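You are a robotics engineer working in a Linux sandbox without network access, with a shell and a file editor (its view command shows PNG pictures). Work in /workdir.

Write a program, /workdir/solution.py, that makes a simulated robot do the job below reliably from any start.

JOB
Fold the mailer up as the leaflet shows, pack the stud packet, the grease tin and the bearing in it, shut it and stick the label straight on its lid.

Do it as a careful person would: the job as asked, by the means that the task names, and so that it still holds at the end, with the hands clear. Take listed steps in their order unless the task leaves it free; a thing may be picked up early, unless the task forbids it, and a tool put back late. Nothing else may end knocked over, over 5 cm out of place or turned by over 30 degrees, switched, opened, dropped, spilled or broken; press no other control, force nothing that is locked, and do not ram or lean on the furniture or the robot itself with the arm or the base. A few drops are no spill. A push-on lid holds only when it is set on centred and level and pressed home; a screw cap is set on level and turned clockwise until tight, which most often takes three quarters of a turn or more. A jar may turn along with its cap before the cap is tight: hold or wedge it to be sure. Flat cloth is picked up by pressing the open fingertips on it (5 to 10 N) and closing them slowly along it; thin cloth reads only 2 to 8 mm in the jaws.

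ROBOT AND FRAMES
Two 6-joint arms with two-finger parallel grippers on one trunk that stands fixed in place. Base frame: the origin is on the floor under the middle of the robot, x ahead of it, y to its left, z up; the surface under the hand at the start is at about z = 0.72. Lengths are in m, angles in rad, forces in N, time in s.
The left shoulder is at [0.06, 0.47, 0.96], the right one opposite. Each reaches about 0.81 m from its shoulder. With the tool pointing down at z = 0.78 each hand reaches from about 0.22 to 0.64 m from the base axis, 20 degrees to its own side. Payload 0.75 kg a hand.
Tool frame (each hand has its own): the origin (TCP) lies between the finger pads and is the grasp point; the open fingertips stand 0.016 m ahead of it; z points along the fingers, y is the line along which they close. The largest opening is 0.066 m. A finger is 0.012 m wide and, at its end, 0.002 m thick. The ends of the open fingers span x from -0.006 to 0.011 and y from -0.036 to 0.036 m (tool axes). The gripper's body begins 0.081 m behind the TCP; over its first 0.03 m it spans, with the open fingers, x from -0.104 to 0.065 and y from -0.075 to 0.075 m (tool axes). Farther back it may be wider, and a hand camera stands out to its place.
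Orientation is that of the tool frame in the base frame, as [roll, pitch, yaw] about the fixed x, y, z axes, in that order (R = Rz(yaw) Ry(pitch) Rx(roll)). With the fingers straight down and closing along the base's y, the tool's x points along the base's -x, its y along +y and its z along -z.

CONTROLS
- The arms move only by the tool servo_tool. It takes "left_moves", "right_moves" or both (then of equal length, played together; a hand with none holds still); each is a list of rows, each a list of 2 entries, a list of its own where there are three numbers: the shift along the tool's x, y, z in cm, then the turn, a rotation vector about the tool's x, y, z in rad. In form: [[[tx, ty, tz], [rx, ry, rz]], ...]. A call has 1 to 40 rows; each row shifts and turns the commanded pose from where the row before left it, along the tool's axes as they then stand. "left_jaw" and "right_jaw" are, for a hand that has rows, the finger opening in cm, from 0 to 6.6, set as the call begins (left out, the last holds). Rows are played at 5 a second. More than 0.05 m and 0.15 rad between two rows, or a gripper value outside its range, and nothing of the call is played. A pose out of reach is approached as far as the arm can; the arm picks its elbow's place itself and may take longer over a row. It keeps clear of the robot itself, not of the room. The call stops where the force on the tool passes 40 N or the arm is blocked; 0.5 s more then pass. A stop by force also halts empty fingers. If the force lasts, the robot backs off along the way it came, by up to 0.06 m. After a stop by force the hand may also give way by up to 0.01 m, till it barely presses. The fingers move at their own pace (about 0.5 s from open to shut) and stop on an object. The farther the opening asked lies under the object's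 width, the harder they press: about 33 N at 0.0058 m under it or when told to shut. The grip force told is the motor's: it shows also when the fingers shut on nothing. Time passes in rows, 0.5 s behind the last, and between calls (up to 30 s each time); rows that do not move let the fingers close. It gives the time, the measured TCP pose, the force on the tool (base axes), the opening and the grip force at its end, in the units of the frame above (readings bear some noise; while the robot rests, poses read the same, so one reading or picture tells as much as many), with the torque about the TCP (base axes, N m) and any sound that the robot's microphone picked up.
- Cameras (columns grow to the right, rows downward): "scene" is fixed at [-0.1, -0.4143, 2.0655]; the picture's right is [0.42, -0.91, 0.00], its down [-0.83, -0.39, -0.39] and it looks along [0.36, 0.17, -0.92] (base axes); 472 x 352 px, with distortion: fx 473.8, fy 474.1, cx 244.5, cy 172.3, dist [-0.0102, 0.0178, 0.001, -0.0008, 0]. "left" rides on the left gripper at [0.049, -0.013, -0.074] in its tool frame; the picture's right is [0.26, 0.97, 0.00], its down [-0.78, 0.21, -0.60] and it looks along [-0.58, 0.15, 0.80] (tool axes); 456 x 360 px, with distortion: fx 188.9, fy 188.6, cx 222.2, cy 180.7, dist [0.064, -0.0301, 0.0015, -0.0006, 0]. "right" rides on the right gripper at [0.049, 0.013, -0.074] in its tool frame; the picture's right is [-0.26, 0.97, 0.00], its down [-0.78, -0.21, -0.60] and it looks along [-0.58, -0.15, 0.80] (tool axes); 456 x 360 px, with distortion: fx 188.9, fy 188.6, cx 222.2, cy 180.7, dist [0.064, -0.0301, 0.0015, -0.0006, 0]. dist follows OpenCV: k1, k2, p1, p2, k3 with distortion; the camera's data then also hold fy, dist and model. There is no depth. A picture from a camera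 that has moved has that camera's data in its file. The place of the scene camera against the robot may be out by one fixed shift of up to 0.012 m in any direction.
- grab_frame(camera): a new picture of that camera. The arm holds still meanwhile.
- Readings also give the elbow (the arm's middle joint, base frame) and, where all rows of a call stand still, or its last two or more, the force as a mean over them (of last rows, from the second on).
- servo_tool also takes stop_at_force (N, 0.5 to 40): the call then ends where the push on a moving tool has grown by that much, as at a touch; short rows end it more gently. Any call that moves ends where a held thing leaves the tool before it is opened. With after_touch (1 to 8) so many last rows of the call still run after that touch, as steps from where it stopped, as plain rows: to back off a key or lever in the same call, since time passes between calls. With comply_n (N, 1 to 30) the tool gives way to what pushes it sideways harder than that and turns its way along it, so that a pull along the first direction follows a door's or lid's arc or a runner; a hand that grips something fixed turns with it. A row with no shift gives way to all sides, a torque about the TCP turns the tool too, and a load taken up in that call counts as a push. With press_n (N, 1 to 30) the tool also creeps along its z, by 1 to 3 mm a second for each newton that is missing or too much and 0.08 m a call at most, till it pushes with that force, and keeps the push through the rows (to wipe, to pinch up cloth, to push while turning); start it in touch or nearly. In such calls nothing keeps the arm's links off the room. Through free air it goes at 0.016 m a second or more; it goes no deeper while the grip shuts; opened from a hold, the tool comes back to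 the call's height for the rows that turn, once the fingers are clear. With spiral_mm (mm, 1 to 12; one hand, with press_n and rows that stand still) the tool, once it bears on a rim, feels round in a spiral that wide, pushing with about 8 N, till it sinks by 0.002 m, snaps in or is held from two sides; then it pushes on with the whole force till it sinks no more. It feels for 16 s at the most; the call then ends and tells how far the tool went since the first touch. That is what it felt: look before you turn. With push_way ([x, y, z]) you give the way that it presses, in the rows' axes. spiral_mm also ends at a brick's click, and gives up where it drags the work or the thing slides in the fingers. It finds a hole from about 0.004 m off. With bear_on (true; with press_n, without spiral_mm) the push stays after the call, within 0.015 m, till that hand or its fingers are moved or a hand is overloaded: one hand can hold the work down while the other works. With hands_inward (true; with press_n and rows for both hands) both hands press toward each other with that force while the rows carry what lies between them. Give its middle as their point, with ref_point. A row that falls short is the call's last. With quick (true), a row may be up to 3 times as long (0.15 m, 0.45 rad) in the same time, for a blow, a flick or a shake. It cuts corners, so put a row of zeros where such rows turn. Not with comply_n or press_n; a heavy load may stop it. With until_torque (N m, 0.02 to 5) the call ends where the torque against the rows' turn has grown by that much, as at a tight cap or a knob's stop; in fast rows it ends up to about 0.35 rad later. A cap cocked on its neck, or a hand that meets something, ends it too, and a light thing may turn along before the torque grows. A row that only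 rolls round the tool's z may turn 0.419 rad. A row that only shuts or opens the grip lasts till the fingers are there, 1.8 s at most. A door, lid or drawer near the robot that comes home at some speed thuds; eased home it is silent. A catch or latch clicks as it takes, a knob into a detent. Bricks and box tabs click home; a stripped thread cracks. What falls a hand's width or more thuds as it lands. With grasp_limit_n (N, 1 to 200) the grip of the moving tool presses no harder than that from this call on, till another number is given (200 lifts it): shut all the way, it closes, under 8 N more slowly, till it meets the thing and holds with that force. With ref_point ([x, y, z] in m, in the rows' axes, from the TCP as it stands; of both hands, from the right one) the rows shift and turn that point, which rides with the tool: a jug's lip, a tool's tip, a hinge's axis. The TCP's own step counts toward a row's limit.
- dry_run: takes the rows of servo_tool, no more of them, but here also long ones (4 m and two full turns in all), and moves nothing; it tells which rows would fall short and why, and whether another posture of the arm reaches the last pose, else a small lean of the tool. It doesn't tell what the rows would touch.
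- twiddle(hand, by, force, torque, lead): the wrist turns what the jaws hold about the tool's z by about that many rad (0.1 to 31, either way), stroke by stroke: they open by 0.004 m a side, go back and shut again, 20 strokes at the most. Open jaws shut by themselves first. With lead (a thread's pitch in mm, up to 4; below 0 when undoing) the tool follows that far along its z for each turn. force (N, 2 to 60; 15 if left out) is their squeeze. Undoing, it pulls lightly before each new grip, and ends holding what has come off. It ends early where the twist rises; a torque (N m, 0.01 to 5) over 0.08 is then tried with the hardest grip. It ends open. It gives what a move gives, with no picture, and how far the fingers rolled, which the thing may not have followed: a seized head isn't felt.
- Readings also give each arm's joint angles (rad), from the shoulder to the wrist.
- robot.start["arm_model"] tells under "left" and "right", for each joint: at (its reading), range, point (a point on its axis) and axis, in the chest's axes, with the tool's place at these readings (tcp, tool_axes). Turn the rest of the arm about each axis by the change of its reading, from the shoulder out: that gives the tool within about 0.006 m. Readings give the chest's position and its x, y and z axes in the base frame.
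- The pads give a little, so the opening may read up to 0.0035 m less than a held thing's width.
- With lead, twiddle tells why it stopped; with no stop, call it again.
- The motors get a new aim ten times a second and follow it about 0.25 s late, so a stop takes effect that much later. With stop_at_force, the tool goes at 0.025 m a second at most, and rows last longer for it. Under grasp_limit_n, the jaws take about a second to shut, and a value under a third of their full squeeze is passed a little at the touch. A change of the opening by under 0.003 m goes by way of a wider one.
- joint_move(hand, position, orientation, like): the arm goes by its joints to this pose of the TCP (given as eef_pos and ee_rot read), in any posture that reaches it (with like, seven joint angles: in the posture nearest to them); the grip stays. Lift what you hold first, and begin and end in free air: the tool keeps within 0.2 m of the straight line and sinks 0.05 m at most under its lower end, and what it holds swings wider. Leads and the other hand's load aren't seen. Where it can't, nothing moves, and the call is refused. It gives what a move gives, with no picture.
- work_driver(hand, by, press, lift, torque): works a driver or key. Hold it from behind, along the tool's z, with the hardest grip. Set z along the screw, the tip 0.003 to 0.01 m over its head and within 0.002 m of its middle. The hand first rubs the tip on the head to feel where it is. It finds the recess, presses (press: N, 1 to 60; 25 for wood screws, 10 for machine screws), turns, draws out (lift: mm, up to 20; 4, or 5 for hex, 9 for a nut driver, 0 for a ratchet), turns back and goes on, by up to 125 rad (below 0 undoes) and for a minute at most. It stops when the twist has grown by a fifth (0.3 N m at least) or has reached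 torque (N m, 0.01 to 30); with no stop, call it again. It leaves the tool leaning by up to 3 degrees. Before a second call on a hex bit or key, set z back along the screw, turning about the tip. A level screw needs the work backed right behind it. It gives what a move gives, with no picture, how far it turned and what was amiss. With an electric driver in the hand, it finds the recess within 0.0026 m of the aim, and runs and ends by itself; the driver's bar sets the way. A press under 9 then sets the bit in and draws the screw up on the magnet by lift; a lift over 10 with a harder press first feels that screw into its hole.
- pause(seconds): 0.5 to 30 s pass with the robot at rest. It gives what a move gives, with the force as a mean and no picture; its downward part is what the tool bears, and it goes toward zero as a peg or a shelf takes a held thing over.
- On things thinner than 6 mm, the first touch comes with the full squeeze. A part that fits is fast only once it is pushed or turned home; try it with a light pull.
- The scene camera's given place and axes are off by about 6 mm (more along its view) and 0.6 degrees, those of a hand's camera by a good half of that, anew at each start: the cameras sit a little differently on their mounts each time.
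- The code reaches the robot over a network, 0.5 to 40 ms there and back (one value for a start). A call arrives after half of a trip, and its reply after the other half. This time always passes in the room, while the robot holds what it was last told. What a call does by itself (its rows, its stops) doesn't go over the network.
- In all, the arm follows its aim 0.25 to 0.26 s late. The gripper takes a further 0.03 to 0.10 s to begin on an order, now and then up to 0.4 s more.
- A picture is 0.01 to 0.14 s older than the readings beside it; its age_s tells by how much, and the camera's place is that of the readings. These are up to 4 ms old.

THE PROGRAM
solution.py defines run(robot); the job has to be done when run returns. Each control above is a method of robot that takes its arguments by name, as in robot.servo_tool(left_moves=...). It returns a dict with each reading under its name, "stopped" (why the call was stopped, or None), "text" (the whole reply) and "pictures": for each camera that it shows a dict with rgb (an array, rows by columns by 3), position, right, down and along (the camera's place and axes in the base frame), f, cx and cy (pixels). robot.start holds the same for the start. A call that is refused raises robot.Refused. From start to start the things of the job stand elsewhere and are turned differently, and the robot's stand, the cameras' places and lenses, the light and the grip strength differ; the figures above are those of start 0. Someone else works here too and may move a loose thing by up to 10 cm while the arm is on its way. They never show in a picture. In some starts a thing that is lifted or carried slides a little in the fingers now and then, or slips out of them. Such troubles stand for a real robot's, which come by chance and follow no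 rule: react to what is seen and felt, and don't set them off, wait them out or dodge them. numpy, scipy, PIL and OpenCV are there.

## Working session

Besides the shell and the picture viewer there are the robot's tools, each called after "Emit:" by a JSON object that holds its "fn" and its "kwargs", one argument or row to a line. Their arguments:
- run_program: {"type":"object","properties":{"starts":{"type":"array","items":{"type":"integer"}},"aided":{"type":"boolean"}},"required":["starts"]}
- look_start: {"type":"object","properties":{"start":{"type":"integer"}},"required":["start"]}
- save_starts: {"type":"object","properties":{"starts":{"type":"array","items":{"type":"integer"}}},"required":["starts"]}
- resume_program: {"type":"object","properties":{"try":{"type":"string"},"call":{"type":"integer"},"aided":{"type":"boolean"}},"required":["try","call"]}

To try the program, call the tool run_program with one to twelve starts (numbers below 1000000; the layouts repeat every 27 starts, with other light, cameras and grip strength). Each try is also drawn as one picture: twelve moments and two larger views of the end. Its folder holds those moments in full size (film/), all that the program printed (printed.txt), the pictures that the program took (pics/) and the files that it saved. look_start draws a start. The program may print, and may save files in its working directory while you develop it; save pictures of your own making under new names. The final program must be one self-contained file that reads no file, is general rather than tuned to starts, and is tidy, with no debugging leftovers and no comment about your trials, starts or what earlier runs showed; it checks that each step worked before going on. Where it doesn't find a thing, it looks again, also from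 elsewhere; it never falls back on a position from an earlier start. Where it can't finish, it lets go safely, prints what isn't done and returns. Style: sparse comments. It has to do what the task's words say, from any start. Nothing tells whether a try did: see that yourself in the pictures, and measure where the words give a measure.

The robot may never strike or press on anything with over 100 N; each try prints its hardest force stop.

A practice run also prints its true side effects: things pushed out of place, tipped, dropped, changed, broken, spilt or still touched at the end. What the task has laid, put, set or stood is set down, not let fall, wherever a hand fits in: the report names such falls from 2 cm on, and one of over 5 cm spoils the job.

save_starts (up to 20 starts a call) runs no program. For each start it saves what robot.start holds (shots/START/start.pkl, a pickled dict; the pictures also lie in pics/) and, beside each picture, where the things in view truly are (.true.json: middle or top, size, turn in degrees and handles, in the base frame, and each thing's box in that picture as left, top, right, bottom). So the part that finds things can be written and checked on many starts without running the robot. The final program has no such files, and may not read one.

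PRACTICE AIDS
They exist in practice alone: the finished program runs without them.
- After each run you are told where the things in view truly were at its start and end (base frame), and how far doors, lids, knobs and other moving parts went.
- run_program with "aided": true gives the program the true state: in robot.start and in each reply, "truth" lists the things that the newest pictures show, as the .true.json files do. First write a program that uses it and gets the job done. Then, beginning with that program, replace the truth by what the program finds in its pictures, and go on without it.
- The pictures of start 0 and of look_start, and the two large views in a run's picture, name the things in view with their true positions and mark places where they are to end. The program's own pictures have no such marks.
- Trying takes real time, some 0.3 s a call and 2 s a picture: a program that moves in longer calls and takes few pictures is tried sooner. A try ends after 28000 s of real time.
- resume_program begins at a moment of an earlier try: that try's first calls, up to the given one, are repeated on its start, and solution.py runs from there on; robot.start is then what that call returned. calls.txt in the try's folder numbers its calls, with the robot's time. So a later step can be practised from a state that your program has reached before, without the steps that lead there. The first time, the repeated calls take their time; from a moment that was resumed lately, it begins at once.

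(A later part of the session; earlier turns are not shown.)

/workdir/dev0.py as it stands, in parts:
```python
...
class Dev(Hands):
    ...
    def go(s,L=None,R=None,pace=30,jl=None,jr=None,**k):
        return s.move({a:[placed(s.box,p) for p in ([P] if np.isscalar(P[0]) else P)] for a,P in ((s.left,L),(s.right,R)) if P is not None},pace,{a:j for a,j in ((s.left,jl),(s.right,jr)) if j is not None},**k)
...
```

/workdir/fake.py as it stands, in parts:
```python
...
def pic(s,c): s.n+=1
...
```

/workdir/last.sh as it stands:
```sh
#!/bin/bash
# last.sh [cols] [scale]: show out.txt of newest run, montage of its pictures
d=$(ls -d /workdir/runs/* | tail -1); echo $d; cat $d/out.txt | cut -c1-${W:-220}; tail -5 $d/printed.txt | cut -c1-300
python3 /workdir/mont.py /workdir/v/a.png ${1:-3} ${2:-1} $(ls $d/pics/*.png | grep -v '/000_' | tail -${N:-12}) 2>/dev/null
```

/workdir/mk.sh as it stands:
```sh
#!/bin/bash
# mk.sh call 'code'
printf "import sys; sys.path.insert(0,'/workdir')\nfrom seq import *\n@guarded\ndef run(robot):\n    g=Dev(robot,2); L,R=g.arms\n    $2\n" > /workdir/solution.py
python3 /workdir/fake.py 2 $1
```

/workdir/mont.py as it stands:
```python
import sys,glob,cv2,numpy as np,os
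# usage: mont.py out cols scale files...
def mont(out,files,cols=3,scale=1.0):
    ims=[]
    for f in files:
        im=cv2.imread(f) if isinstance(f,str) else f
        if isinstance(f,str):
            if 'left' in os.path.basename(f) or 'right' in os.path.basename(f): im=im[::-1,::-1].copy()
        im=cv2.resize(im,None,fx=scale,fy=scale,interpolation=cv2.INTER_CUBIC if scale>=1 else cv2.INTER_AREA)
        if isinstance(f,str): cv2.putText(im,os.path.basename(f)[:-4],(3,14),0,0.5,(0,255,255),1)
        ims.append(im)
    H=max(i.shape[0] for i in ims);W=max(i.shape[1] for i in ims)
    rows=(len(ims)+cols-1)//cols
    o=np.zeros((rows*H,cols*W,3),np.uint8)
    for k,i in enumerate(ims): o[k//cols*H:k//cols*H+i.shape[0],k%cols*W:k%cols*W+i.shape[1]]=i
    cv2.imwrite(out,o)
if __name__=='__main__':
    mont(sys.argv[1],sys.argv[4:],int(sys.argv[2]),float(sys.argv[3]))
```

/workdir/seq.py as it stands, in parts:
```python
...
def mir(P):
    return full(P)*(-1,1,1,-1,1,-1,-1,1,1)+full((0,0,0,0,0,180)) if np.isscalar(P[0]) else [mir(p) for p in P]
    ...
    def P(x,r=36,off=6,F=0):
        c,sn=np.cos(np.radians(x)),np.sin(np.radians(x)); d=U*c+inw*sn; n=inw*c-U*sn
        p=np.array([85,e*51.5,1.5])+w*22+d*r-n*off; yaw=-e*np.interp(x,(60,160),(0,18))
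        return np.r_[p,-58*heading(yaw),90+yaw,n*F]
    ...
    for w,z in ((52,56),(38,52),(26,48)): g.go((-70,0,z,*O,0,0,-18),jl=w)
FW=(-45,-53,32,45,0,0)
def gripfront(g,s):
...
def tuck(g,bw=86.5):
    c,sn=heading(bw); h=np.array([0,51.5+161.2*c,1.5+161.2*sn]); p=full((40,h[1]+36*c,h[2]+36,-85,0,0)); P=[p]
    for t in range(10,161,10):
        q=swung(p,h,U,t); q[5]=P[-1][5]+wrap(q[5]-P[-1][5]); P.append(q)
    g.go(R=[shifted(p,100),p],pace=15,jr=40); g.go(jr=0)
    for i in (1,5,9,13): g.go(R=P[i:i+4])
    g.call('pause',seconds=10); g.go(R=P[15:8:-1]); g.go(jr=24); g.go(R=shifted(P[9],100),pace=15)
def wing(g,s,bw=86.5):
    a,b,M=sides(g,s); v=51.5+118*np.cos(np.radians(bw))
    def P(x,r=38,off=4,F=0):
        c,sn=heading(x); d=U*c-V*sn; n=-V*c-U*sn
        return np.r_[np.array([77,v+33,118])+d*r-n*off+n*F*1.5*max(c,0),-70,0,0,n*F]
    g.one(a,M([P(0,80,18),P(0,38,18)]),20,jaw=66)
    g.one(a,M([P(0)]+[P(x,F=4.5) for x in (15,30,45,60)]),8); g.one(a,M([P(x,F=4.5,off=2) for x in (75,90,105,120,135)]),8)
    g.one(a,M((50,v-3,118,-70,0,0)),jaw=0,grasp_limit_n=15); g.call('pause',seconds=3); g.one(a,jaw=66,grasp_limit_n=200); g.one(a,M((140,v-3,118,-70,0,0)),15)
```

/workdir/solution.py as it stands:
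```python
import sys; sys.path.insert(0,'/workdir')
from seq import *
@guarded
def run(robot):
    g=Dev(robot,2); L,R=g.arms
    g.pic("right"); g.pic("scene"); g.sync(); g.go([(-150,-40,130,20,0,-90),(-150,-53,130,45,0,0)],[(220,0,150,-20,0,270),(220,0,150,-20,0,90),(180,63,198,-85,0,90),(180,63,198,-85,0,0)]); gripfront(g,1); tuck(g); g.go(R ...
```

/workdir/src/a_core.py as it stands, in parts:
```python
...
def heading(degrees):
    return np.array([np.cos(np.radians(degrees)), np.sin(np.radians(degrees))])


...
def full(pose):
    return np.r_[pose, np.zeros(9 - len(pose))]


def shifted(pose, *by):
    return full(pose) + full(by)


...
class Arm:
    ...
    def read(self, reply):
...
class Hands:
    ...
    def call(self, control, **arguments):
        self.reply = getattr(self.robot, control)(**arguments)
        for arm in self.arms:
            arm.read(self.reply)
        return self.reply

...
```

```bash
cd /workdir && N=1 ./last.sh 1 1.5
```

```text
/workdir/runs/042_start2
resumed at 170 (0.1 0.0 -0.1 0.3 0.0 0.0 0.0)
  pic 171 right M(2 -1 0) lfe=89 liw=93 llw=-2 low=90 lwt=86 rbe=89 riw=92 rlw=3 row=90 rwt=87
  pic 172 scene M(2 -1 0)
#173 L(-150 -53 130) e(1 -2 -4) F(1 1 1) o30 R(180 63 198) e(13 -16 -16) F(0 -3 2) o30 fw=87 lbe=89  
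#174 L(-150 -53 130) e(0 -2 -4) F(0 0 1) o30 R(180 63 198) e(2 1 -3) F(1 2 -1) o30   
#177 L(-45 -53 32) e(8 3 6) F(0 0 21) o3 M(-8 7 7) bw=86 fw=91 liw=84 lwt=95  
#178 R(40 64 198) e(1 1 1) F(3 -4 2) o40 M(-7 6 6)t1  
#179 R(40 64 198) e(0 3 1) F(5 -3 3) o2 M(-7 6 6)t1 l=4  
#180 R(40 40 191) e(3 5 0) F(4 1 2) o2 M(-7 6 6) tf=38  
#181 R(40 26 171) e(4 6 -1) F(4 0 2) o2 M(-7 6 6) tf=79  
#182 R(40 29 146) e(4 6 -1) F(5 -4 2) o2 M(-7 6 6)t1 tf=118  
#183 R(40 47 129) e(3 2 -1) F(5 -3 3) o2 M(-7 6 6)t1 l=7 rlw=-18 tf=156  
#184 M(-7 6 6)t1  
#185 R(40 25 165) e(4 7 -2) F(-1 3 -1) o2 M(-7 6 6)t1 l=3 rlw=-8 tf=91  
#186 R(40 25 165) e(2 3 -4) F(-2 3 -4) o24 M(-7 6 5)t1 l=1  
#187 R(140 25 165) e(0 2 -2) F(-2 3 -4) o24 M(-6 6 5)t1  
#188 R(170 110 150) e(1 4 -2) F(1 -5 1) o24 M(-6 6 5)t1  
#189 R(115 110 118) e(0 2 -1) F(2 -4 2) M(-6 6 5)t1  
#190 R(97 59 118) e(-5 -8 -3) F(-3 3 -2) M(-6 6 5)t1  
#191 R(52 63 118) e(2 8 2) F(3 -3 1) M(-6 6 5)t1  
#192 R(50 56 118) e(3 3 -3) F(-2 3 -3) o42 M(-6 6 5)t1  
#193 M(-5 4 4)t1 l=3 rlw=-1  
#194 R(50 56 118) e(2 4 0) F(-2 2 -2) M(-5 5 5)t1 rlw=-6  
#195 R(140 56 118) e(0 2 -2) F(-3 3 -4) M(-5 5 5)t1  
  pic 196 scene M(-5 5 5)t1
```

```bash
cd /workdir && python3 - <<'E'
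s=open('seq.py').read()
s=s.replace("FW=(-45,-53,32,45,0,0)","FW=(-30,-53,38,35,0,0)").replace("range(10,161,10)","range(10,141,10)")
s=s.replace("""    for i in (1,5,9,13): g.go(R=P[i:i+4])
    g.call('pause',seconds=10); g.go(R=P[15:8:-1]); g.go(jr=24); g.go(R=shifted(P[9],100),pace=15)
""","""    g.go(R=P[1:]); g.go(R=P[13:7:-1]); g.go(jr=24); g.go(R=shifted(P[8],100),pace=15)
    def T(x,F): c,sn=heading(x); return np.r_[45,h[1]-38*sn+33+2*c,h[2]+38*c+8*sn,-30,0,180,0,-F*c,-F*sn]
    g.go(R=[(140,50,220,-30,0,90),(45,50,220,-30,0,180),T(75,0)],jr=66); g.go(R=[T(x,7) for x in (90,105,120,135)],pace=8)
    g.go(R=(45,h[1]-4,h[2]-28,-30,0,180),jr=0); g.call('pause',seconds=8); g.go(jr=66); g.go(R=[(45,50,220,-30,0,180),(170,50,220,-30,0,180),(170,110,170,-30,0,90),(170,110,150,-70,0,90)])
""")
s=s.replace("P(0,80,18),P(0,38,18)","P(0,80,22),P(0,38,22)")
open('seq.py','w').write(s)
E
Q=1 ./mk.sh 174 'g.pic("right"); g.pic("scene"); g.sync(); gripfront(g,1); g.sync(); tuck(g); g.go(R=[(170,110,150,-70,0,0)]); g.sync(); wing(g,1); g.pic("scene"); offfront(g,1); g.go(mir([(170,0,150,-30,0,180),(170,110,170,-30,0,90),(170,110,150,-70,0,90),(170,110,150,-70,0,0)]),[(170,0,150,-70,0,90),(170,-53,150,-35,0,90),(150,-53,130,-35,0,180)]); gripfront(g,-1); g.pic("scene"); g.sync(); wing(g,-1); g.pic("scene")' | awk '!/^[0-9]/'
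```

```text
dry ok
```

Emit:
{"fn": "resume_program", "kwargs": {
  "try": "042_start2",
  "call": 174,
  "aided": true
}}

```text
start 2: the program ran to its end; ended at 470 s after 43 calls; force stops 0; side effects: kit box front is still touched; picture: runs/043_start2/film.png
truly, at the start (base frame, m): mailer middle [0.304, -0.015, 0.721], turned -96.0 degrees; stud packet middle [0.252, 0.296, 0.728], turned -146.0 degrees; mailer inside top [0.308, -0.015, 0.723], turned -96.0 degrees; grease tin middle [0.475, 0.259, 0.728], turned -122.0 degrees; bearing middle [0.42, 0.137, 0.728], turned 145.0 degrees; label middle [0.411, -0.496, 0.795], turned -84.0 degrees; mailer right back ear middle [0.373, -0.131, 0.721], turned to 0.0 degrees (shut 90.0, open 0.0); mailer right lid wing middle [0.455, -0.131, 0.721], turned to 0.0 degrees (shut 90.0, open 0.0); mailer right wall top middle [0.288, -0.167, 0.721], turned to -0.0 degrees (shut 90.0, open 0.0); mailer right inner wall middle [0.284, -0.2, 0.721], turned to -0.0 degrees (shut 90.0, open 0.0); mailer right outer wall middle [0.291, -0.133, 0.721], turned to -0.0 degrees (shut 90.0, open 0.0); mailer back wall middle [0.386, -0.024, 0.721], turned to -0.0 degrees (shut 90.0, open 0.0); mailer left inner wall middle [0.324, 0.17, 0.721], turned to -0.0 degrees (shut 90.0, open 0.0); mailer lid middle [0.466, -0.032, 0.721], turned to -0.0 degrees (shut 90.0, open 0.0); mailer left wall top middle [0.321, 0.137, 0.721], turned to -0.0 degrees (shut 90.0, open 0.0); mailer right front ear middle [0.213, -0.113, 0.721], turned to -0.0 degrees (shut 90.0, open 0.0)
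truly, at the end (base frame, m): mailer middle [0.33, 0.056, 0.723], turned -85.0 degrees; stud packet middle [0.252, 0.257, 0.728], turned -160.0 degrees; mailer inside top [0.334, 0.056, 0.724], turned -85.0 degrees; grease tin middle [0.525, 0.334, 0.728], turned -32.0 degrees; bearing middle [0.57, 0.287, 0.728], turned -125.0 degrees; label middle [0.411, -0.496, 0.795], turned -84.0 degrees; mailer front wall middle [0.279, 0.051, 0.752], turned to 91.3 degrees (shut 90.0, open 0.0); mailer left lid wing middle [0.363, 0.157, 0.834], turned to 11.2 degrees (shut 90.0, open 0.0); mailer right wall top middle [0.336, -0.029, 0.784], turned to 86.9 degrees (shut 90.0, open 0.0); mailer right inner wall middle [0.336, -0.026, 0.754], turned to 92.4 degrees (shut 90.0, open 0.0); mailer right outer wall middle [0.337, -0.033, 0.753], turned to 89.6 degrees (shut 90.0, open 0.0); mailer back wall middle [0.38, 0.06, 0.754], turned to 91.3 degrees (shut 90.0, open 0.0); mailer left wall top middle [0.322, 0.14, 0.784], turned to 85.8 degrees (shut 90.0, open 0.0); mailer lid middle [0.375, 0.059, 0.835], turned to 1.6 degrees (shut 90.0, open 0.0); mailer right lid wing middle [0.381, -0.04, 0.834], turned to 6.9 degrees (shut 90.0, open 0.0); mailer left outer wall middle [0.322, 0.144, 0.753], turned to 89.6 degrees (shut 90.0, open 0.0)
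truly, parts that move: mailer right back ear turns from 90 (shut) to 0 (open) degrees: 0 at the start, 0 to 0 on the way, 0 at the end; mailer right lid wing turns from 90 (shut) to 0 (open) degrees: 0 at the start, -18.4 to 24 on the way, 6.9 at the end; mailer right wall top turns from 90 (shut) to 0 (open) degrees: -0 at the start, -0 to 87.3 on the way, 86.9 at the end; mailer right inner wall turns from 90 (shut) to 0 (open) degrees: -0 at the start, -0 to 92.4 on the way, 92.4 at the end; mailer right outer wall turns from 90 (shut) to 0 (open) degrees: -0 at the start, -0 to 89.6 on the way, 89.6 at the end; mailer back wall turns from 90 (shut) to 0 (open) degrees: -0 at the start, -0 to 91.3 on the way, 91.3 at the end; mailer left inner wall turns from 90 (shut) to 0 (open) degrees: -0 at the start, -0 to 93.5 on the way, 93.5 at the end; mailer lid turns from 90 (shut) to 0 (open) degrees: -0 at the start, -3.7 to 13.6 on the way, 1.6 at the end
```

```bash
cd /workdir && N=1 ./last.sh 1 1.5
```

```text
/workdir/runs/043_start2
resumed at 174 (0.1 -0.1 -0.3 0.2 -0.3 -0.1 0.0)
  pic 175 right fw=87 liw=93 llw=-2 low=90 lwt=86 rlw=3 row=90 rwt=87
  pic 176 scene riw=92
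#179 L(-30 -53 38) e(2 1 -2) F(-3 -1 13) o2 M(1 2 0) bw=86  
#180 R(40 64 198) e(1 1 0) F(4 -3 2) o40   
#181 R(40 64 198) e(0 2 0) F(4 -4 3) o2 tf=4  
#182 R(40 37 136) e(-1 -3 -3) F(3 -4 3) o2 M(-1 2 1) bw=84 l=7 rlw=-18 tf=137  
#183 R(40 26 171) e(0 -1 -3) F(-6 3 1) o2 l=4 rlw=-5 tf=82  
#184 R(40 26 171) e(1 -1 -4) F(-4 2 -3) o23 l=1 tf=75  
#185 R(140 26 171) e(1 1 -2) F(-2 2 -4) o23   
#186 R(45 58 180) e(0 1 2) F(0 0 4)   
#187 R(45 66 141) e(6 7 -3) F(3 -5 2) l=-4 tf=133  
#188 R(45 57 134) e(2 4 5) F(-1 4 3) o5 l=6 tf=172  
#189 M(-1 2 1)  
#190 R(45 57 134) e(0 1 5) F(0 -1 0) M(-1 2 1) l=2 tf=125  
#191 R(170 110 150) e(1 1 0) F(0 1 2)   
#192 R(170 110 150) e(1 2 -2) F(-1 5 -3)   
#193 R(115 114 118) e(0 1 0) F(2 -4 2)   
#194 R(97 59 118) e(4 4 -1) F(2 6 -2) M(0 0 0)t3 bw=91 fw=91 l=5 rlw=24 tf=99  
#195 R(52 63 118) e(8 16 3) F(6 -3 2) M(0 0 0)t3 tf=94  
#196 R(50 56 118) e(7 13 -1) F(0 5 -3) o41 M(1 -1 -1)t3 rlw=22  
#197 M(1 -1 -1)t2 l=2 rlw=10  
#198 R(50 56 118) e(8 13 0) F(2 4 0) M(4 -6 -3)t4 l=10 rlw=20 tf=89  
#199 R(140 56 118) e(3 2 -1) F(-2 4 -3) M(5 -7 -4)t2 l=2 rlw=10  
  pic 200 scene M(5 -7 -4)t2
#203 L(-100 -53 108) e(1 -1 -2) F(3 2 -2) o30 M(3 -4 -1)  
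#204 L(-170 110 150) e(1 -2 2) F(0 1 3) o30 R(150 -53 130) e(5 2 3) F(4 -3 2) M(3 -4 -1)  
#205 L(-170 110 150) e(1 -3 -4) F(0 2 -3) o30 R(150 -53 130) e(1 3 1) F(2 -2 1) M(3 -4 -1)  
#208 R(30 -53 38) e(0 3 1) F(4 -3 12) o2 M(2 1 0)t1  
  pic 209 scene M(2 1 0)t1
#210 L(-115 114 118) e(1 -2 -1) F(-1 -4 1) M(0 0 0)t1  
#211 L(-97 59 118) e(-2 1 -3) F(-3 5 -3) M(-1 0 0)t2 llw=28 l=8  
#212 L(-52 63 118) e(-11 16 2) F(-7 0 3) M(1 2 -1)t2 llw=26 tf=86  
#213 L(-50 56 118) e(-9 11 0) F(-3 5 -1) o39 M(0 1 -1)t2 tf=84  
#214 M(0 1 -1)t2 llw=17 l=4  
#215 L(-50 56 118) e(-9 11 1) F(-2 3 0) o65 M(-4 -4 3)t3 llw=21 l=14 tf=79  
#216 L(-140 56 118) e(0 -1 -3) F(1 2 -3) M(-7 -8 5)t1 llw=11 l=2 rlw=7  
  pic 217 scene M(-7 -8 5)t1
```

```bash
cd /workdir; ls runs/043_start2/film; python3 -c "
import cv2,glob
for f in sorted(glob.glob('runs/043_start2/film/*'))[-3:]: print(f,cv2.imread(f).shape)"
```

```text
00_358s.png
01_372s.png
02_372s.png
03_392s.png
04_417s.png
05_417s.png
06_435s.png
07_435s.png
08_455s.png
09_470s.png
10_470s.png
11_470s.png
runs/043_start2/film/09_470s.png (400, 640, 3)
runs/043_start2/film/10_470s.png (400, 640, 3)
runs/043_start2/film/11_470s.png (400, 640, 3)
```

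View /workdir/runs/043_start2/film.png

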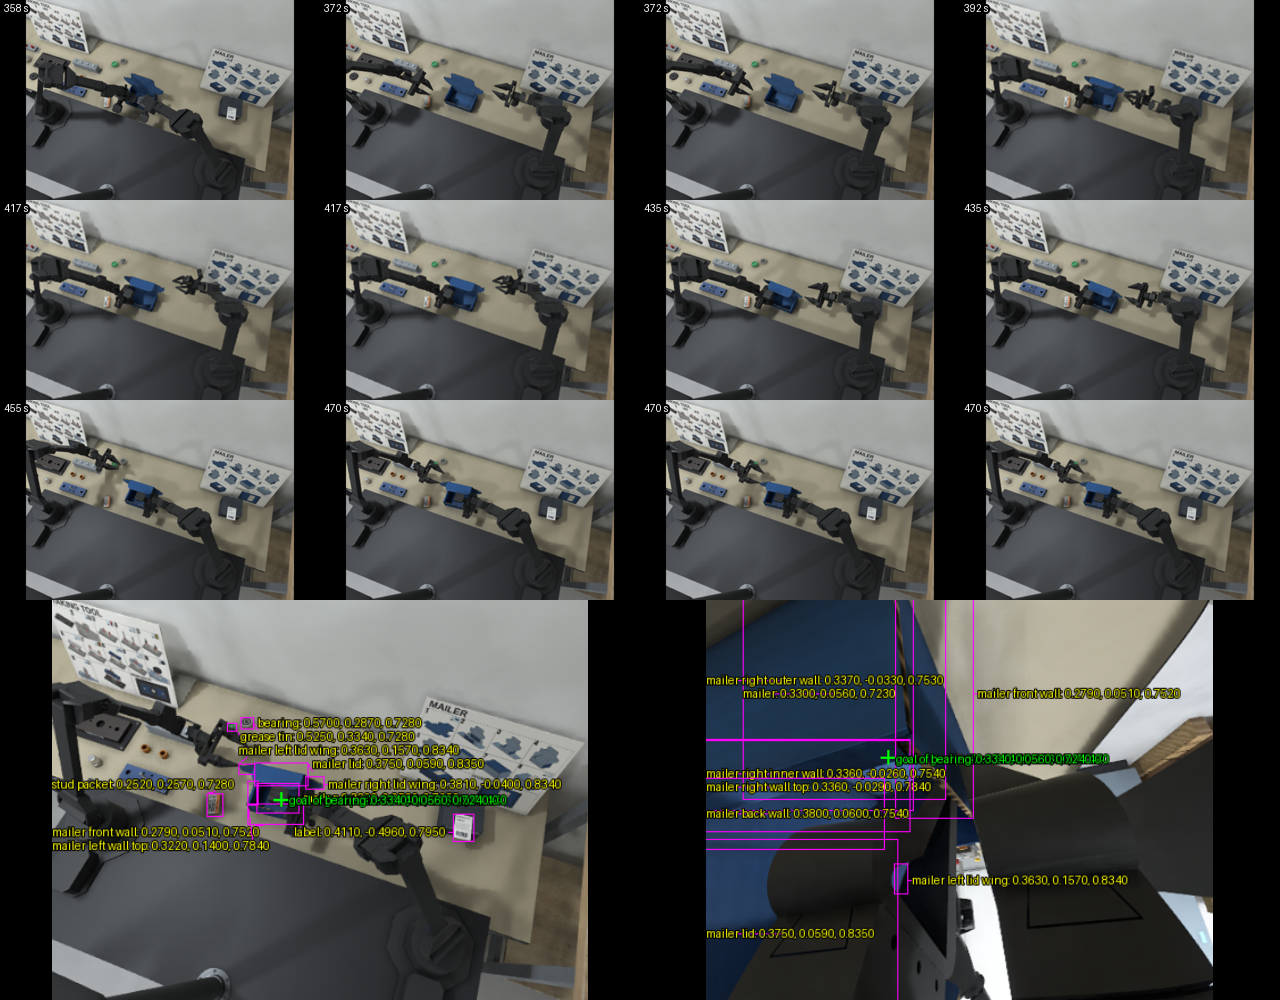

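```bash
cd /workdir && python3 - <<'E'
s=open('seq.py').read()
s=s[:s.index('def wing(g')]+'''def both(g,P,pace=30,jaw=None,**k): g.go(mir(P) if P is not None else None,P,pace,jaw,jaw,**k)
def wings1(g,bw=86.5):
    v=51.5+118*np.cos(np.radians(bw)); W=lambda w,d=26,z=112:full((*(np.array([77,v])+d*heading(-w)),z,*(-55*heading(-w)),180-w))
    both(g,[W(0,90,157),W(0)],15,jaw=40); both(g,None,jaw=0)
    both(g,[W(w) for w in range(10,51,10)]); both(g,[W(w) for w in range(60,91,10)]); g.call('pause',seconds=3)
    both(g,[W(w) for w in (80,70,60,50)]); both(g,None,jaw=24); both(g,[W(50,80,150),W(25,90,150)],15)
def wings2(g,bw=86.5):
    v=51.5+118*np.cos(np.radians(bw))
    def P(x,r=38,F=0,du=0):
        c,sn=heading(x); return np.r_[77+r*c+2+du,v+33-r*sn,116,-62,0,180,-F,0,0]
    both(g,[P(50,du=45),P(50,du=10)],20,jaw=66)
    both(g,[P(50),P(60,F=5),P(75,F=5),P(90,F=5)],6); both(g,[P(x,F=6) for x in (105,120,135)],6)
    both(g,(50,v-3,116,-62,0,180),jaw=0); g.call('pause',seconds=2); both(g,P(110),jaw=66); both(g,P(90,du=70),15)
def shut(g,bw=86.5):
    h=np.array([0,51.5+61*np.cos(np.radians(bw)),62.4])
    def S(l,F=0,off=5): c,sn=heading(l); return np.r_[h+(10,-82*sn+off*c,82*c+off*sn),-45,-15,90,0,-F*c,-F*sn]
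    g.go(R=[shifted(S(0,0,40),140),S(0,0,40),S(0,0,15)],jr=0)
    for ls in ((0,15,30),(45,55),(62,),(70,),(80,),(90,)): g.go(R=[S(l,min(l/5,4)) for l in ls],pace=8)
    g.go(R=S(90,12)); g.go(R=[S(90,0),S(90,0,15)],pace=4); g.go(R=S(90,0,90))
'''
open('seq.py','w').write(s)
E
Q=1 ./mk.sh 191 'g.pic("right"); g.pic("scene"); g.sync(); g.go(R=[(170,15,110,-80,0,90),(45,22,105,-80,0,90)],jr=0); g.go(R=(45,22,147,-80,0,90),pace=8); g.go(R=[(45,22,130,-80,0,90),(170,20,130,-80,0,90),(180,20,160,-55,0,90),(180,20,160,-55,0,180)]); offfront(g,1); g.go((-180,0,160,55,0,0)); g.sync(); wings1(g); g.sync(); wings2(g); g.pic("scene"); g.sync(); shut(g); g.pic("left"); g.pic("scene")' | awk 'NR%4==1||!/^[0-9]/'
```

```text
194 right (357 5 105 1 80 -1 0 0 0) (41 45 108 126 62 -69)
198 left (284 81 38 -1 -35 -91 0 0 0) (50 29 120 79 23 -111)
201 right (393 -54 112 1 55 89 0 0 0) (36 31 107 90 40 -128)
EXC Failed("the right hand can't reach [378. -49. 112.  33.  43.  52.   0.   0.   0.]") [('run', 66), ('run', 6), ('wings1', 115), ('both', 111), ('go', 40), ('move', 234), ('plan', 226)]
dry ok
```

```bash
cd /workdir && sed -i 's/d=26,z=112:full/d=28,z=110:full/; s/-55\*heading(-w)/-32*heading(-w)/; s/W(0,90,157)/W(0,75,150)/; s/W(50,80,150),W(25,90,150)/W(50,75,140),W(0,90,140)/' seq.py && Q=1 python3 fake.py 2 191 | awk 'NR%4==1||!/^[0-9]/'
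```

```text
194 right (357 5 105 1 80 -1 0 0 0) (41 45 108 126 62 -69)
198 left (284 81 38 -1 -35 -91 0 0 0) (50 29 120 79 23 -111)
201 right (393 -56 110 1 32 89 0 0 0) (42 30 96 40 37 -76)
joint jump left (378 148 110 20 -25 -51 0 0 0) (45 16 121 -1 13 4) (2 0 0 -17 -1 23)
joint jump left (377 146 110 22 -23 -46 0 0 0) (48 16 121 -18 13 26) (2 0 0 -17 0 23)
204 right (365 -28 110 32 -1 -1 0 0 0) (66 36 85 -37 52 87)
207 right (372 -46 110 25 20 39 0 0 0) (57 25 104 -25 22 38)
joint jump left (339 175 140 24 -21 -41 0 0 0) (45 5 129 0 17 2) (-3 0 -1 17 1 -24)
joint jump left (346 180 140 21 -22 -47 0 0 0) (42 5 127 13 20 -18) (-3 1 -1 13 3 -20)
208 right (392 -118 140 1 32 89 0 0 0) (36 20 105 41 41 -83)
210 right (388 -30 116 1 62 89 0 5 0) (37 34 106 101 44 -137)
212 right (391 -1 116 1 62 89 0 0 0) (40 37 101 101 42 -134)
215 right (387 -100 116 1 62 89 0 0 0) (29 30 116 98 50 -143)
220 right (321 40 105 -14 45 -1 -2 0 -4) (49 39 89 65 43 2)
224 right (309 40 67 -14 45 -1 0 0 -12) (50 43 91 71 40 -5)
dry ok
```

```bash
cd /workdir && sed -i 's/-32\*heading(-w)/-26*heading(-w)/' seq.py && python3 fake.py 2 191
```

```text
dry ok
```

Emit:
{"fn": "resume_program", "kwargs": {
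  "try": "043_start2",
  "call": 191,
  "aided": true
}}

```text
start 2: the program ran to its end; ended at 477 s after 37 calls; force stops 0; side effects: kit box front is still touched; kit box lid is still touched; picture: runs/044_start2/film.png
truly, at the start (base frame, m): mailer middle [0.304, -0.015, 0.721], turned -96.0 degrees; stud packet middle [0.252, 0.296, 0.728], turned -146.0 degrees; mailer inside top [0.308, -0.015, 0.723], turned -96.0 degrees; grease tin middle [0.475, 0.259, 0.728], turned -122.0 degrees; bearing middle [0.42, 0.137, 0.728], turned 145.0 degrees; label middle [0.411, -0.496, 0.795], turned -84.0 degrees; mailer right back ear middle [0.373, -0.131, 0.721], turned to 0.0 degrees (shut 90.0, open 0.0); mailer right lid wing middle [0.455, -0.131, 0.721], turned to 0.0 degrees (shut 90.0, open 0.0); mailer right wall top middle [0.288, -0.167, 0.721], turned to -0.0 degrees (shut 90.0, open 0.0); mailer right inner wall middle [0.284, -0.2, 0.721], turned to -0.0 degrees (shut 90.0, open 0.0); mailer right outer wall middle [0.291, -0.133, 0.721], turned to -0.0 degrees (shut 90.0, open 0.0); mailer back wall middle [0.386, -0.024, 0.721], turned to -0.0 degrees (shut 90.0, open 0.0); mailer left inner wall middle [0.324, 0.17, 0.721], turned to -0.0 degrees (shut 90.0, open 0.0); mailer lid middle [0.466, -0.032, 0.721], turned to -0.0 degrees (shut 90.0, open 0.0); mailer left wall top middle [0.321, 0.137, 0.721], turned to -0.0 degrees (shut 90.0, open 0.0); mailer right front ear middle [0.213, -0.113, 0.721], turned to -0.0 degrees (shut 90.0, open 0.0)
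truly, at the end (base frame, m): mailer middle [0.229, 0.06, 0.722], turned -90.0 degrees; stud packet middle [0.252, 0.257, 0.728], turned -160.0 degrees; mailer inside top [0.233, 0.06, 0.723], turned -90.0 degrees; grease tin middle [0.525, 0.334, 0.728], turned -32.0 degrees; bearing middle [0.57, 0.287, 0.728], turned -125.0 degrees; label middle [0.411, -0.496, 0.795], turned -84.0 degrees; mailer tuck flap middle [0.261, 0.06, 0.877], turned to 103.2 degrees (shut 90.0, open 0.0); mailer lid middle [0.286, 0.06, 0.833], turned to 1.5 degrees (shut 90.0, open 0.0); mailer right lid wing middle [0.277, -0.038, 0.833], turned to 22.1 degrees (shut 90.0, open 0.0); mailer left lid wing middle [0.277, 0.157, 0.833], turned to 23.3 degrees (shut 90.0, open 0.0); mailer right wall top middle [0.229, -0.026, 0.783], turned to 87.2 degrees (shut 90.0, open 0.0); mailer back wall middle [0.282, 0.06, 0.752], turned to 86.4 degrees (shut 90.0, open 0.0); mailer left back ear middle [0.259, 0.145, 0.752], turned to 89.4 degrees (shut 90.0, open 0.0); mailer right inner wall middle [0.229, -0.022, 0.753], turned to 92.1 degrees (shut 90.0, open 0.0); mailer right outer wall middle [0.229, -0.029, 0.752], turned to 89.5 degrees (shut 90.0, open 0.0); mailer left wall top middle [0.229, 0.145, 0.783], turned to 86.0 degrees (shut 90.0, open 0.0)
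truly, parts that move: mailer right back ear turns from 90 (shut) to 0 (open) degrees: 0 at the start, 0 to 89.4 on the way, 89.4 at the end; mailer right lid wing turns from 90 (shut) to 0 (open) degrees: 0 at the start, -18.4 to 58.6 on the way, 22.1 at the end; mailer right wall top turns from 90 (shut) to 0 (open) degrees: -0 at the start, -0 to 87.3 on the way, 87.2 at the end; mailer right inner wall turns from 90 (shut) to 0 (open) degrees: -0 at the start, -0 to 92.1 on the way, 92.1 at the end; mailer right outer wall turns from 90 (shut) to 0 (open) degrees: -0 at the start, -0 to 89.5 on the way, 89.5 at the end; mailer back wall turns from 90 (shut) to 0 (open) degrees: -0 at the start, -0 to 86.4 on the way, 86.4 at the end; mailer left inner wall turns from 90 (shut) to 0 (open) degrees: -0 at the start, -0 to 93.3 on the way, 93.3 at the end; mailer lid turns from 90 (shut) to 0 (open) degrees: -0 at the start, -3.7 to 7 on the way, 1.5 at the end
```

```bash
cd /workdir && N=3 ./last.sh 3 1
```

```text
/workdir/runs/044_start2
resumed at 191 (0.1 -0.1 -0.1 0.1 -0.2 -0.2 0.0)
  pic 192 right bw=83 fw=88 lbe=89 liw=93 low=90 lwt=86 riw=92 rlw=-5 rwt=87
  pic 193 scene row=90
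#194 R(45 22 105) e(0 -1 0) F(3 -2 2) rbe=89 tf=104  
#195 R(45 22 147) e(0 -1 -4) F(-2 3 -4) tf=92  
#196 R(180 20 160) e(2 3 0) F(-2 4 -2)   
#199 L(-100 -53 108) e(-1 0 0) F(2 3 -3) o30 llw=-2  
#200 L(-180 0 160) e(-1 0 -3) F(0 -2 1) o30   
#201 L(-105 59 110) e(2 0 0) F(-3 -2 0) o40 R(105 59 110) e(1 1 0) F(5 -3 1) o40   
#202 L(-105 59 110) e(3 0 0) F(-3 -2 2) o2 R(105 59 110) e(1 3 0) F(4 -3 0) o2 M(1 2 1) l=6 rlw=0  
#203 L(-95 37 110) e(1 0 1) F(-1 0 2) o2 R(95 37 110) e(0 -1 0) F(4 -3 0) o2 llw=48 rlw=50  
#204 L(-77 31 110) e(-23 25 2) F(-33 -2 4) o18 R(77 31 110) e(25 32 2) F(33 -2 -3) o16 M(4 3 4)t9 l=-1 rlw=54  
#205 M(5 3 4)t9  
#206 L(-95 37 110) e(1 3 3) F(1 2 -1) o5 R(95 37 110) e(2 6 2) F(-2 3 -2) o4 M(2 -14 2)t13 llw=57 rlw=59 tf=100  
#207 L(-95 37 110) e(-1 3 2) F(2 2 -1) o24 R(95 37 110) e(3 7 3) F(-5 3 -1) o24 M(5 -7 9) llw=37 rlw=41  
#208 L(-167 59 140) e(2 -1 -1) F(-2 -4 1) o24 R(167 59 140) e(1 1 1) F(3 -4 0) o24 M(5 -12 5)  
#209 L(-113 63 116) e(1 -2 -2) F(-2 -2 2) R(113 63 116) e(0 0 -1) F(2 -4 1)   
#210 L(-79 54 116) e(5 -4 0) F(-2 -3 2) R(79 54 116) e(-6 -4 2) F(4 -4 3) M(0 2 1) rlw=38  
#211 L(-52 65 116) e(6 -6 0) F(-2 -2 1) R(52 65 116) e(-8 -7 3) F(3 -4 0) M(0 2 1)  
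#212 L(-50 56 116) e(1 -2 -2) F(2 3 -1) o2 R(50 56 116) e(0 -1 -3) F(-4 4 0) o2 M(-2 -2 0) llw=10 l=5 rlw=7  
#213 M(-2 -2 0)  
#214 L(-66 56 116) e(0 -3 -3) F(3 3 -3) R(66 56 116) e(2 2 -2) F(-4 4 -4) M(-9 -6 -1) llw=23 l=1 rlw=22  
#215 L(-149 54 116) e(0 -2 -3) F(2 2 -3) R(149 54 116) e(0 1 -1) F(-2 4 -3) M(-9 -6 -1)  
  pic 216 scene M(-9 -6 -1)
#217 R(10 70 144) e(0 2 -4) F(-6 7 -2) bw=85  
#218 R(10 19 136) e(-2 -8 -6) F(-4 5 -2) M(-6 -54 -4) l=3  
#219 R(10 -9 114) e(3 -5 -8) F(-3 5 -3) M(-7 -78 -7)  
#220 R(10 -15 105) e(1 -4 -5) F(-1 1 1) M(-9 -82 -7) bw=86  
#221 R(10 -20 95) e(2 -3 -5) F(-1 0 2) M(-9 -85 -7)  
#222 R(10 -25 82) e(4 0 -5) F(0 1 1) M(-10 -87 -6)  
#223 R(10 -27 67) e(2 3 3) F(1 1 8) M(-11 -86 -6)t1 l=1 tf=117  
#224 R(10 -27 67) e(2 3 2) F(0 1 17) M(-11 -86 -6)t1 tf=121  
#225 R(10 -27 77) e(2 2 -2) F(-2 4 -4) M(-12 -87 -6) tf=104  
#226 R(10 -27 152) e(1 1 -1) F(1 1 -2) M(-12 -89 -4)  
  pic 227 left M(-12 -89 -4)
  pic 228 scene M(-13 -89 -4)
```

```bash
cd /workdir; python3 - <<'E'
s=open('seq.py').read()
s=s.replace("d=28,z=110:full","d=33,z=102:full").replace("-26*heading(-w)","-np.interp(w,(50,80),(26,38))*heading(-w)")
s=s.replace("def P(x,r=38,F=0,du=0):\n        c,sn=heading(x);","def P(x,F=0,du=0):\n        r=np.interp(x,(45,90),(30,36)); c,sn=heading(x);")
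s=s.replace("both(g,(50,v-3,116,-62,0,180),jaw=0); g.call('pause',seconds=2)","both(g,(50,v-3,116,-62,0,180),jaw=0)")
s=s[:s.index('def shut(g')]+'''def shut(g,bw=86.5):
    h=np.array([0,51.5+61*np.cos(np.radians(bw)),62.4])
    def S(l,s=82,off=4,F=0,N=0): c,sn=heading(l); return np.r_[h+(5,-s*sn+off*c,s*c+off*sn),-45,-15,90,0,-F*c+N*sn,-F*sn-N*c]
    g.go(R=[(150,30,200,-45,-15,90),S(-3,125,-22),S(-3,105,-22)],jr=0); g.go(R=[S(-3,97,-22,0,5),S(0,97,-22,0,10)],pace=5)
    g.go(R=[S(l,97,-22,1.5,10) for l in (10,20,30)],pace=8); g.go(R=[S(l,97,-22,2,8) for l in (40,48)],pace=8)
    g.go(R=[S(35,99,-22,0,3),S(20,104,-22),S(20,125,-15),S(10,120,10),S(12)],pace=15); g.pic('scene')
    for ls in ((20,30,40),(50,58),(64,),(70,),(80,),(90,)): g.go(R=[S(l,F=np.interp(l,(20,35),(0,4)),N=np.interp(l,(20,35,70),(0,4,0))) for l in ls],pace=8)
    g.go(R=S(90,F=12)); g.go(R=[S(90),S(90,off=15)],pace=4); g.go(R=S(90,off=90))
'''
open('seq.py','w').write(s)
E
./mk.sh 200 'g.pic("right"); g.pic("scene"); g.sync(); wings1(g); g.sync(); wings2(g); g.pic("scene"); g.sync(); shut(g); g.pic("left"); g.pic("scene")'
```

```text
dry ok
```

```bash
cd /workdir && ls && cat solution.py
```

```text
__pycache__
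blank0.py
cal007.pkl
calx.pkl
dev0.py
exp_a.py
fake.py
fiterr.py
fiterr2.py
fitff.py
fitk.py
kin0.py
last.sh
lib0.py
mk.sh
mkcal.py
mont.py
pics
runs
seq.py
shots
solution.py
src
start0
states
v
vis0.py
import sys; sys.path.insert(0,'/workdir')
from seq import *
@guarded
def run(robot):
    g=Dev(robot,2); L,R=g.arms
    g.pic("right"); g.pic("scene"); g.sync(); wings1(g); g.sync(); wings2(g); g.pic("scene"); g.sync(); shut(g); g.pic("left"); g.pic("scene")
```

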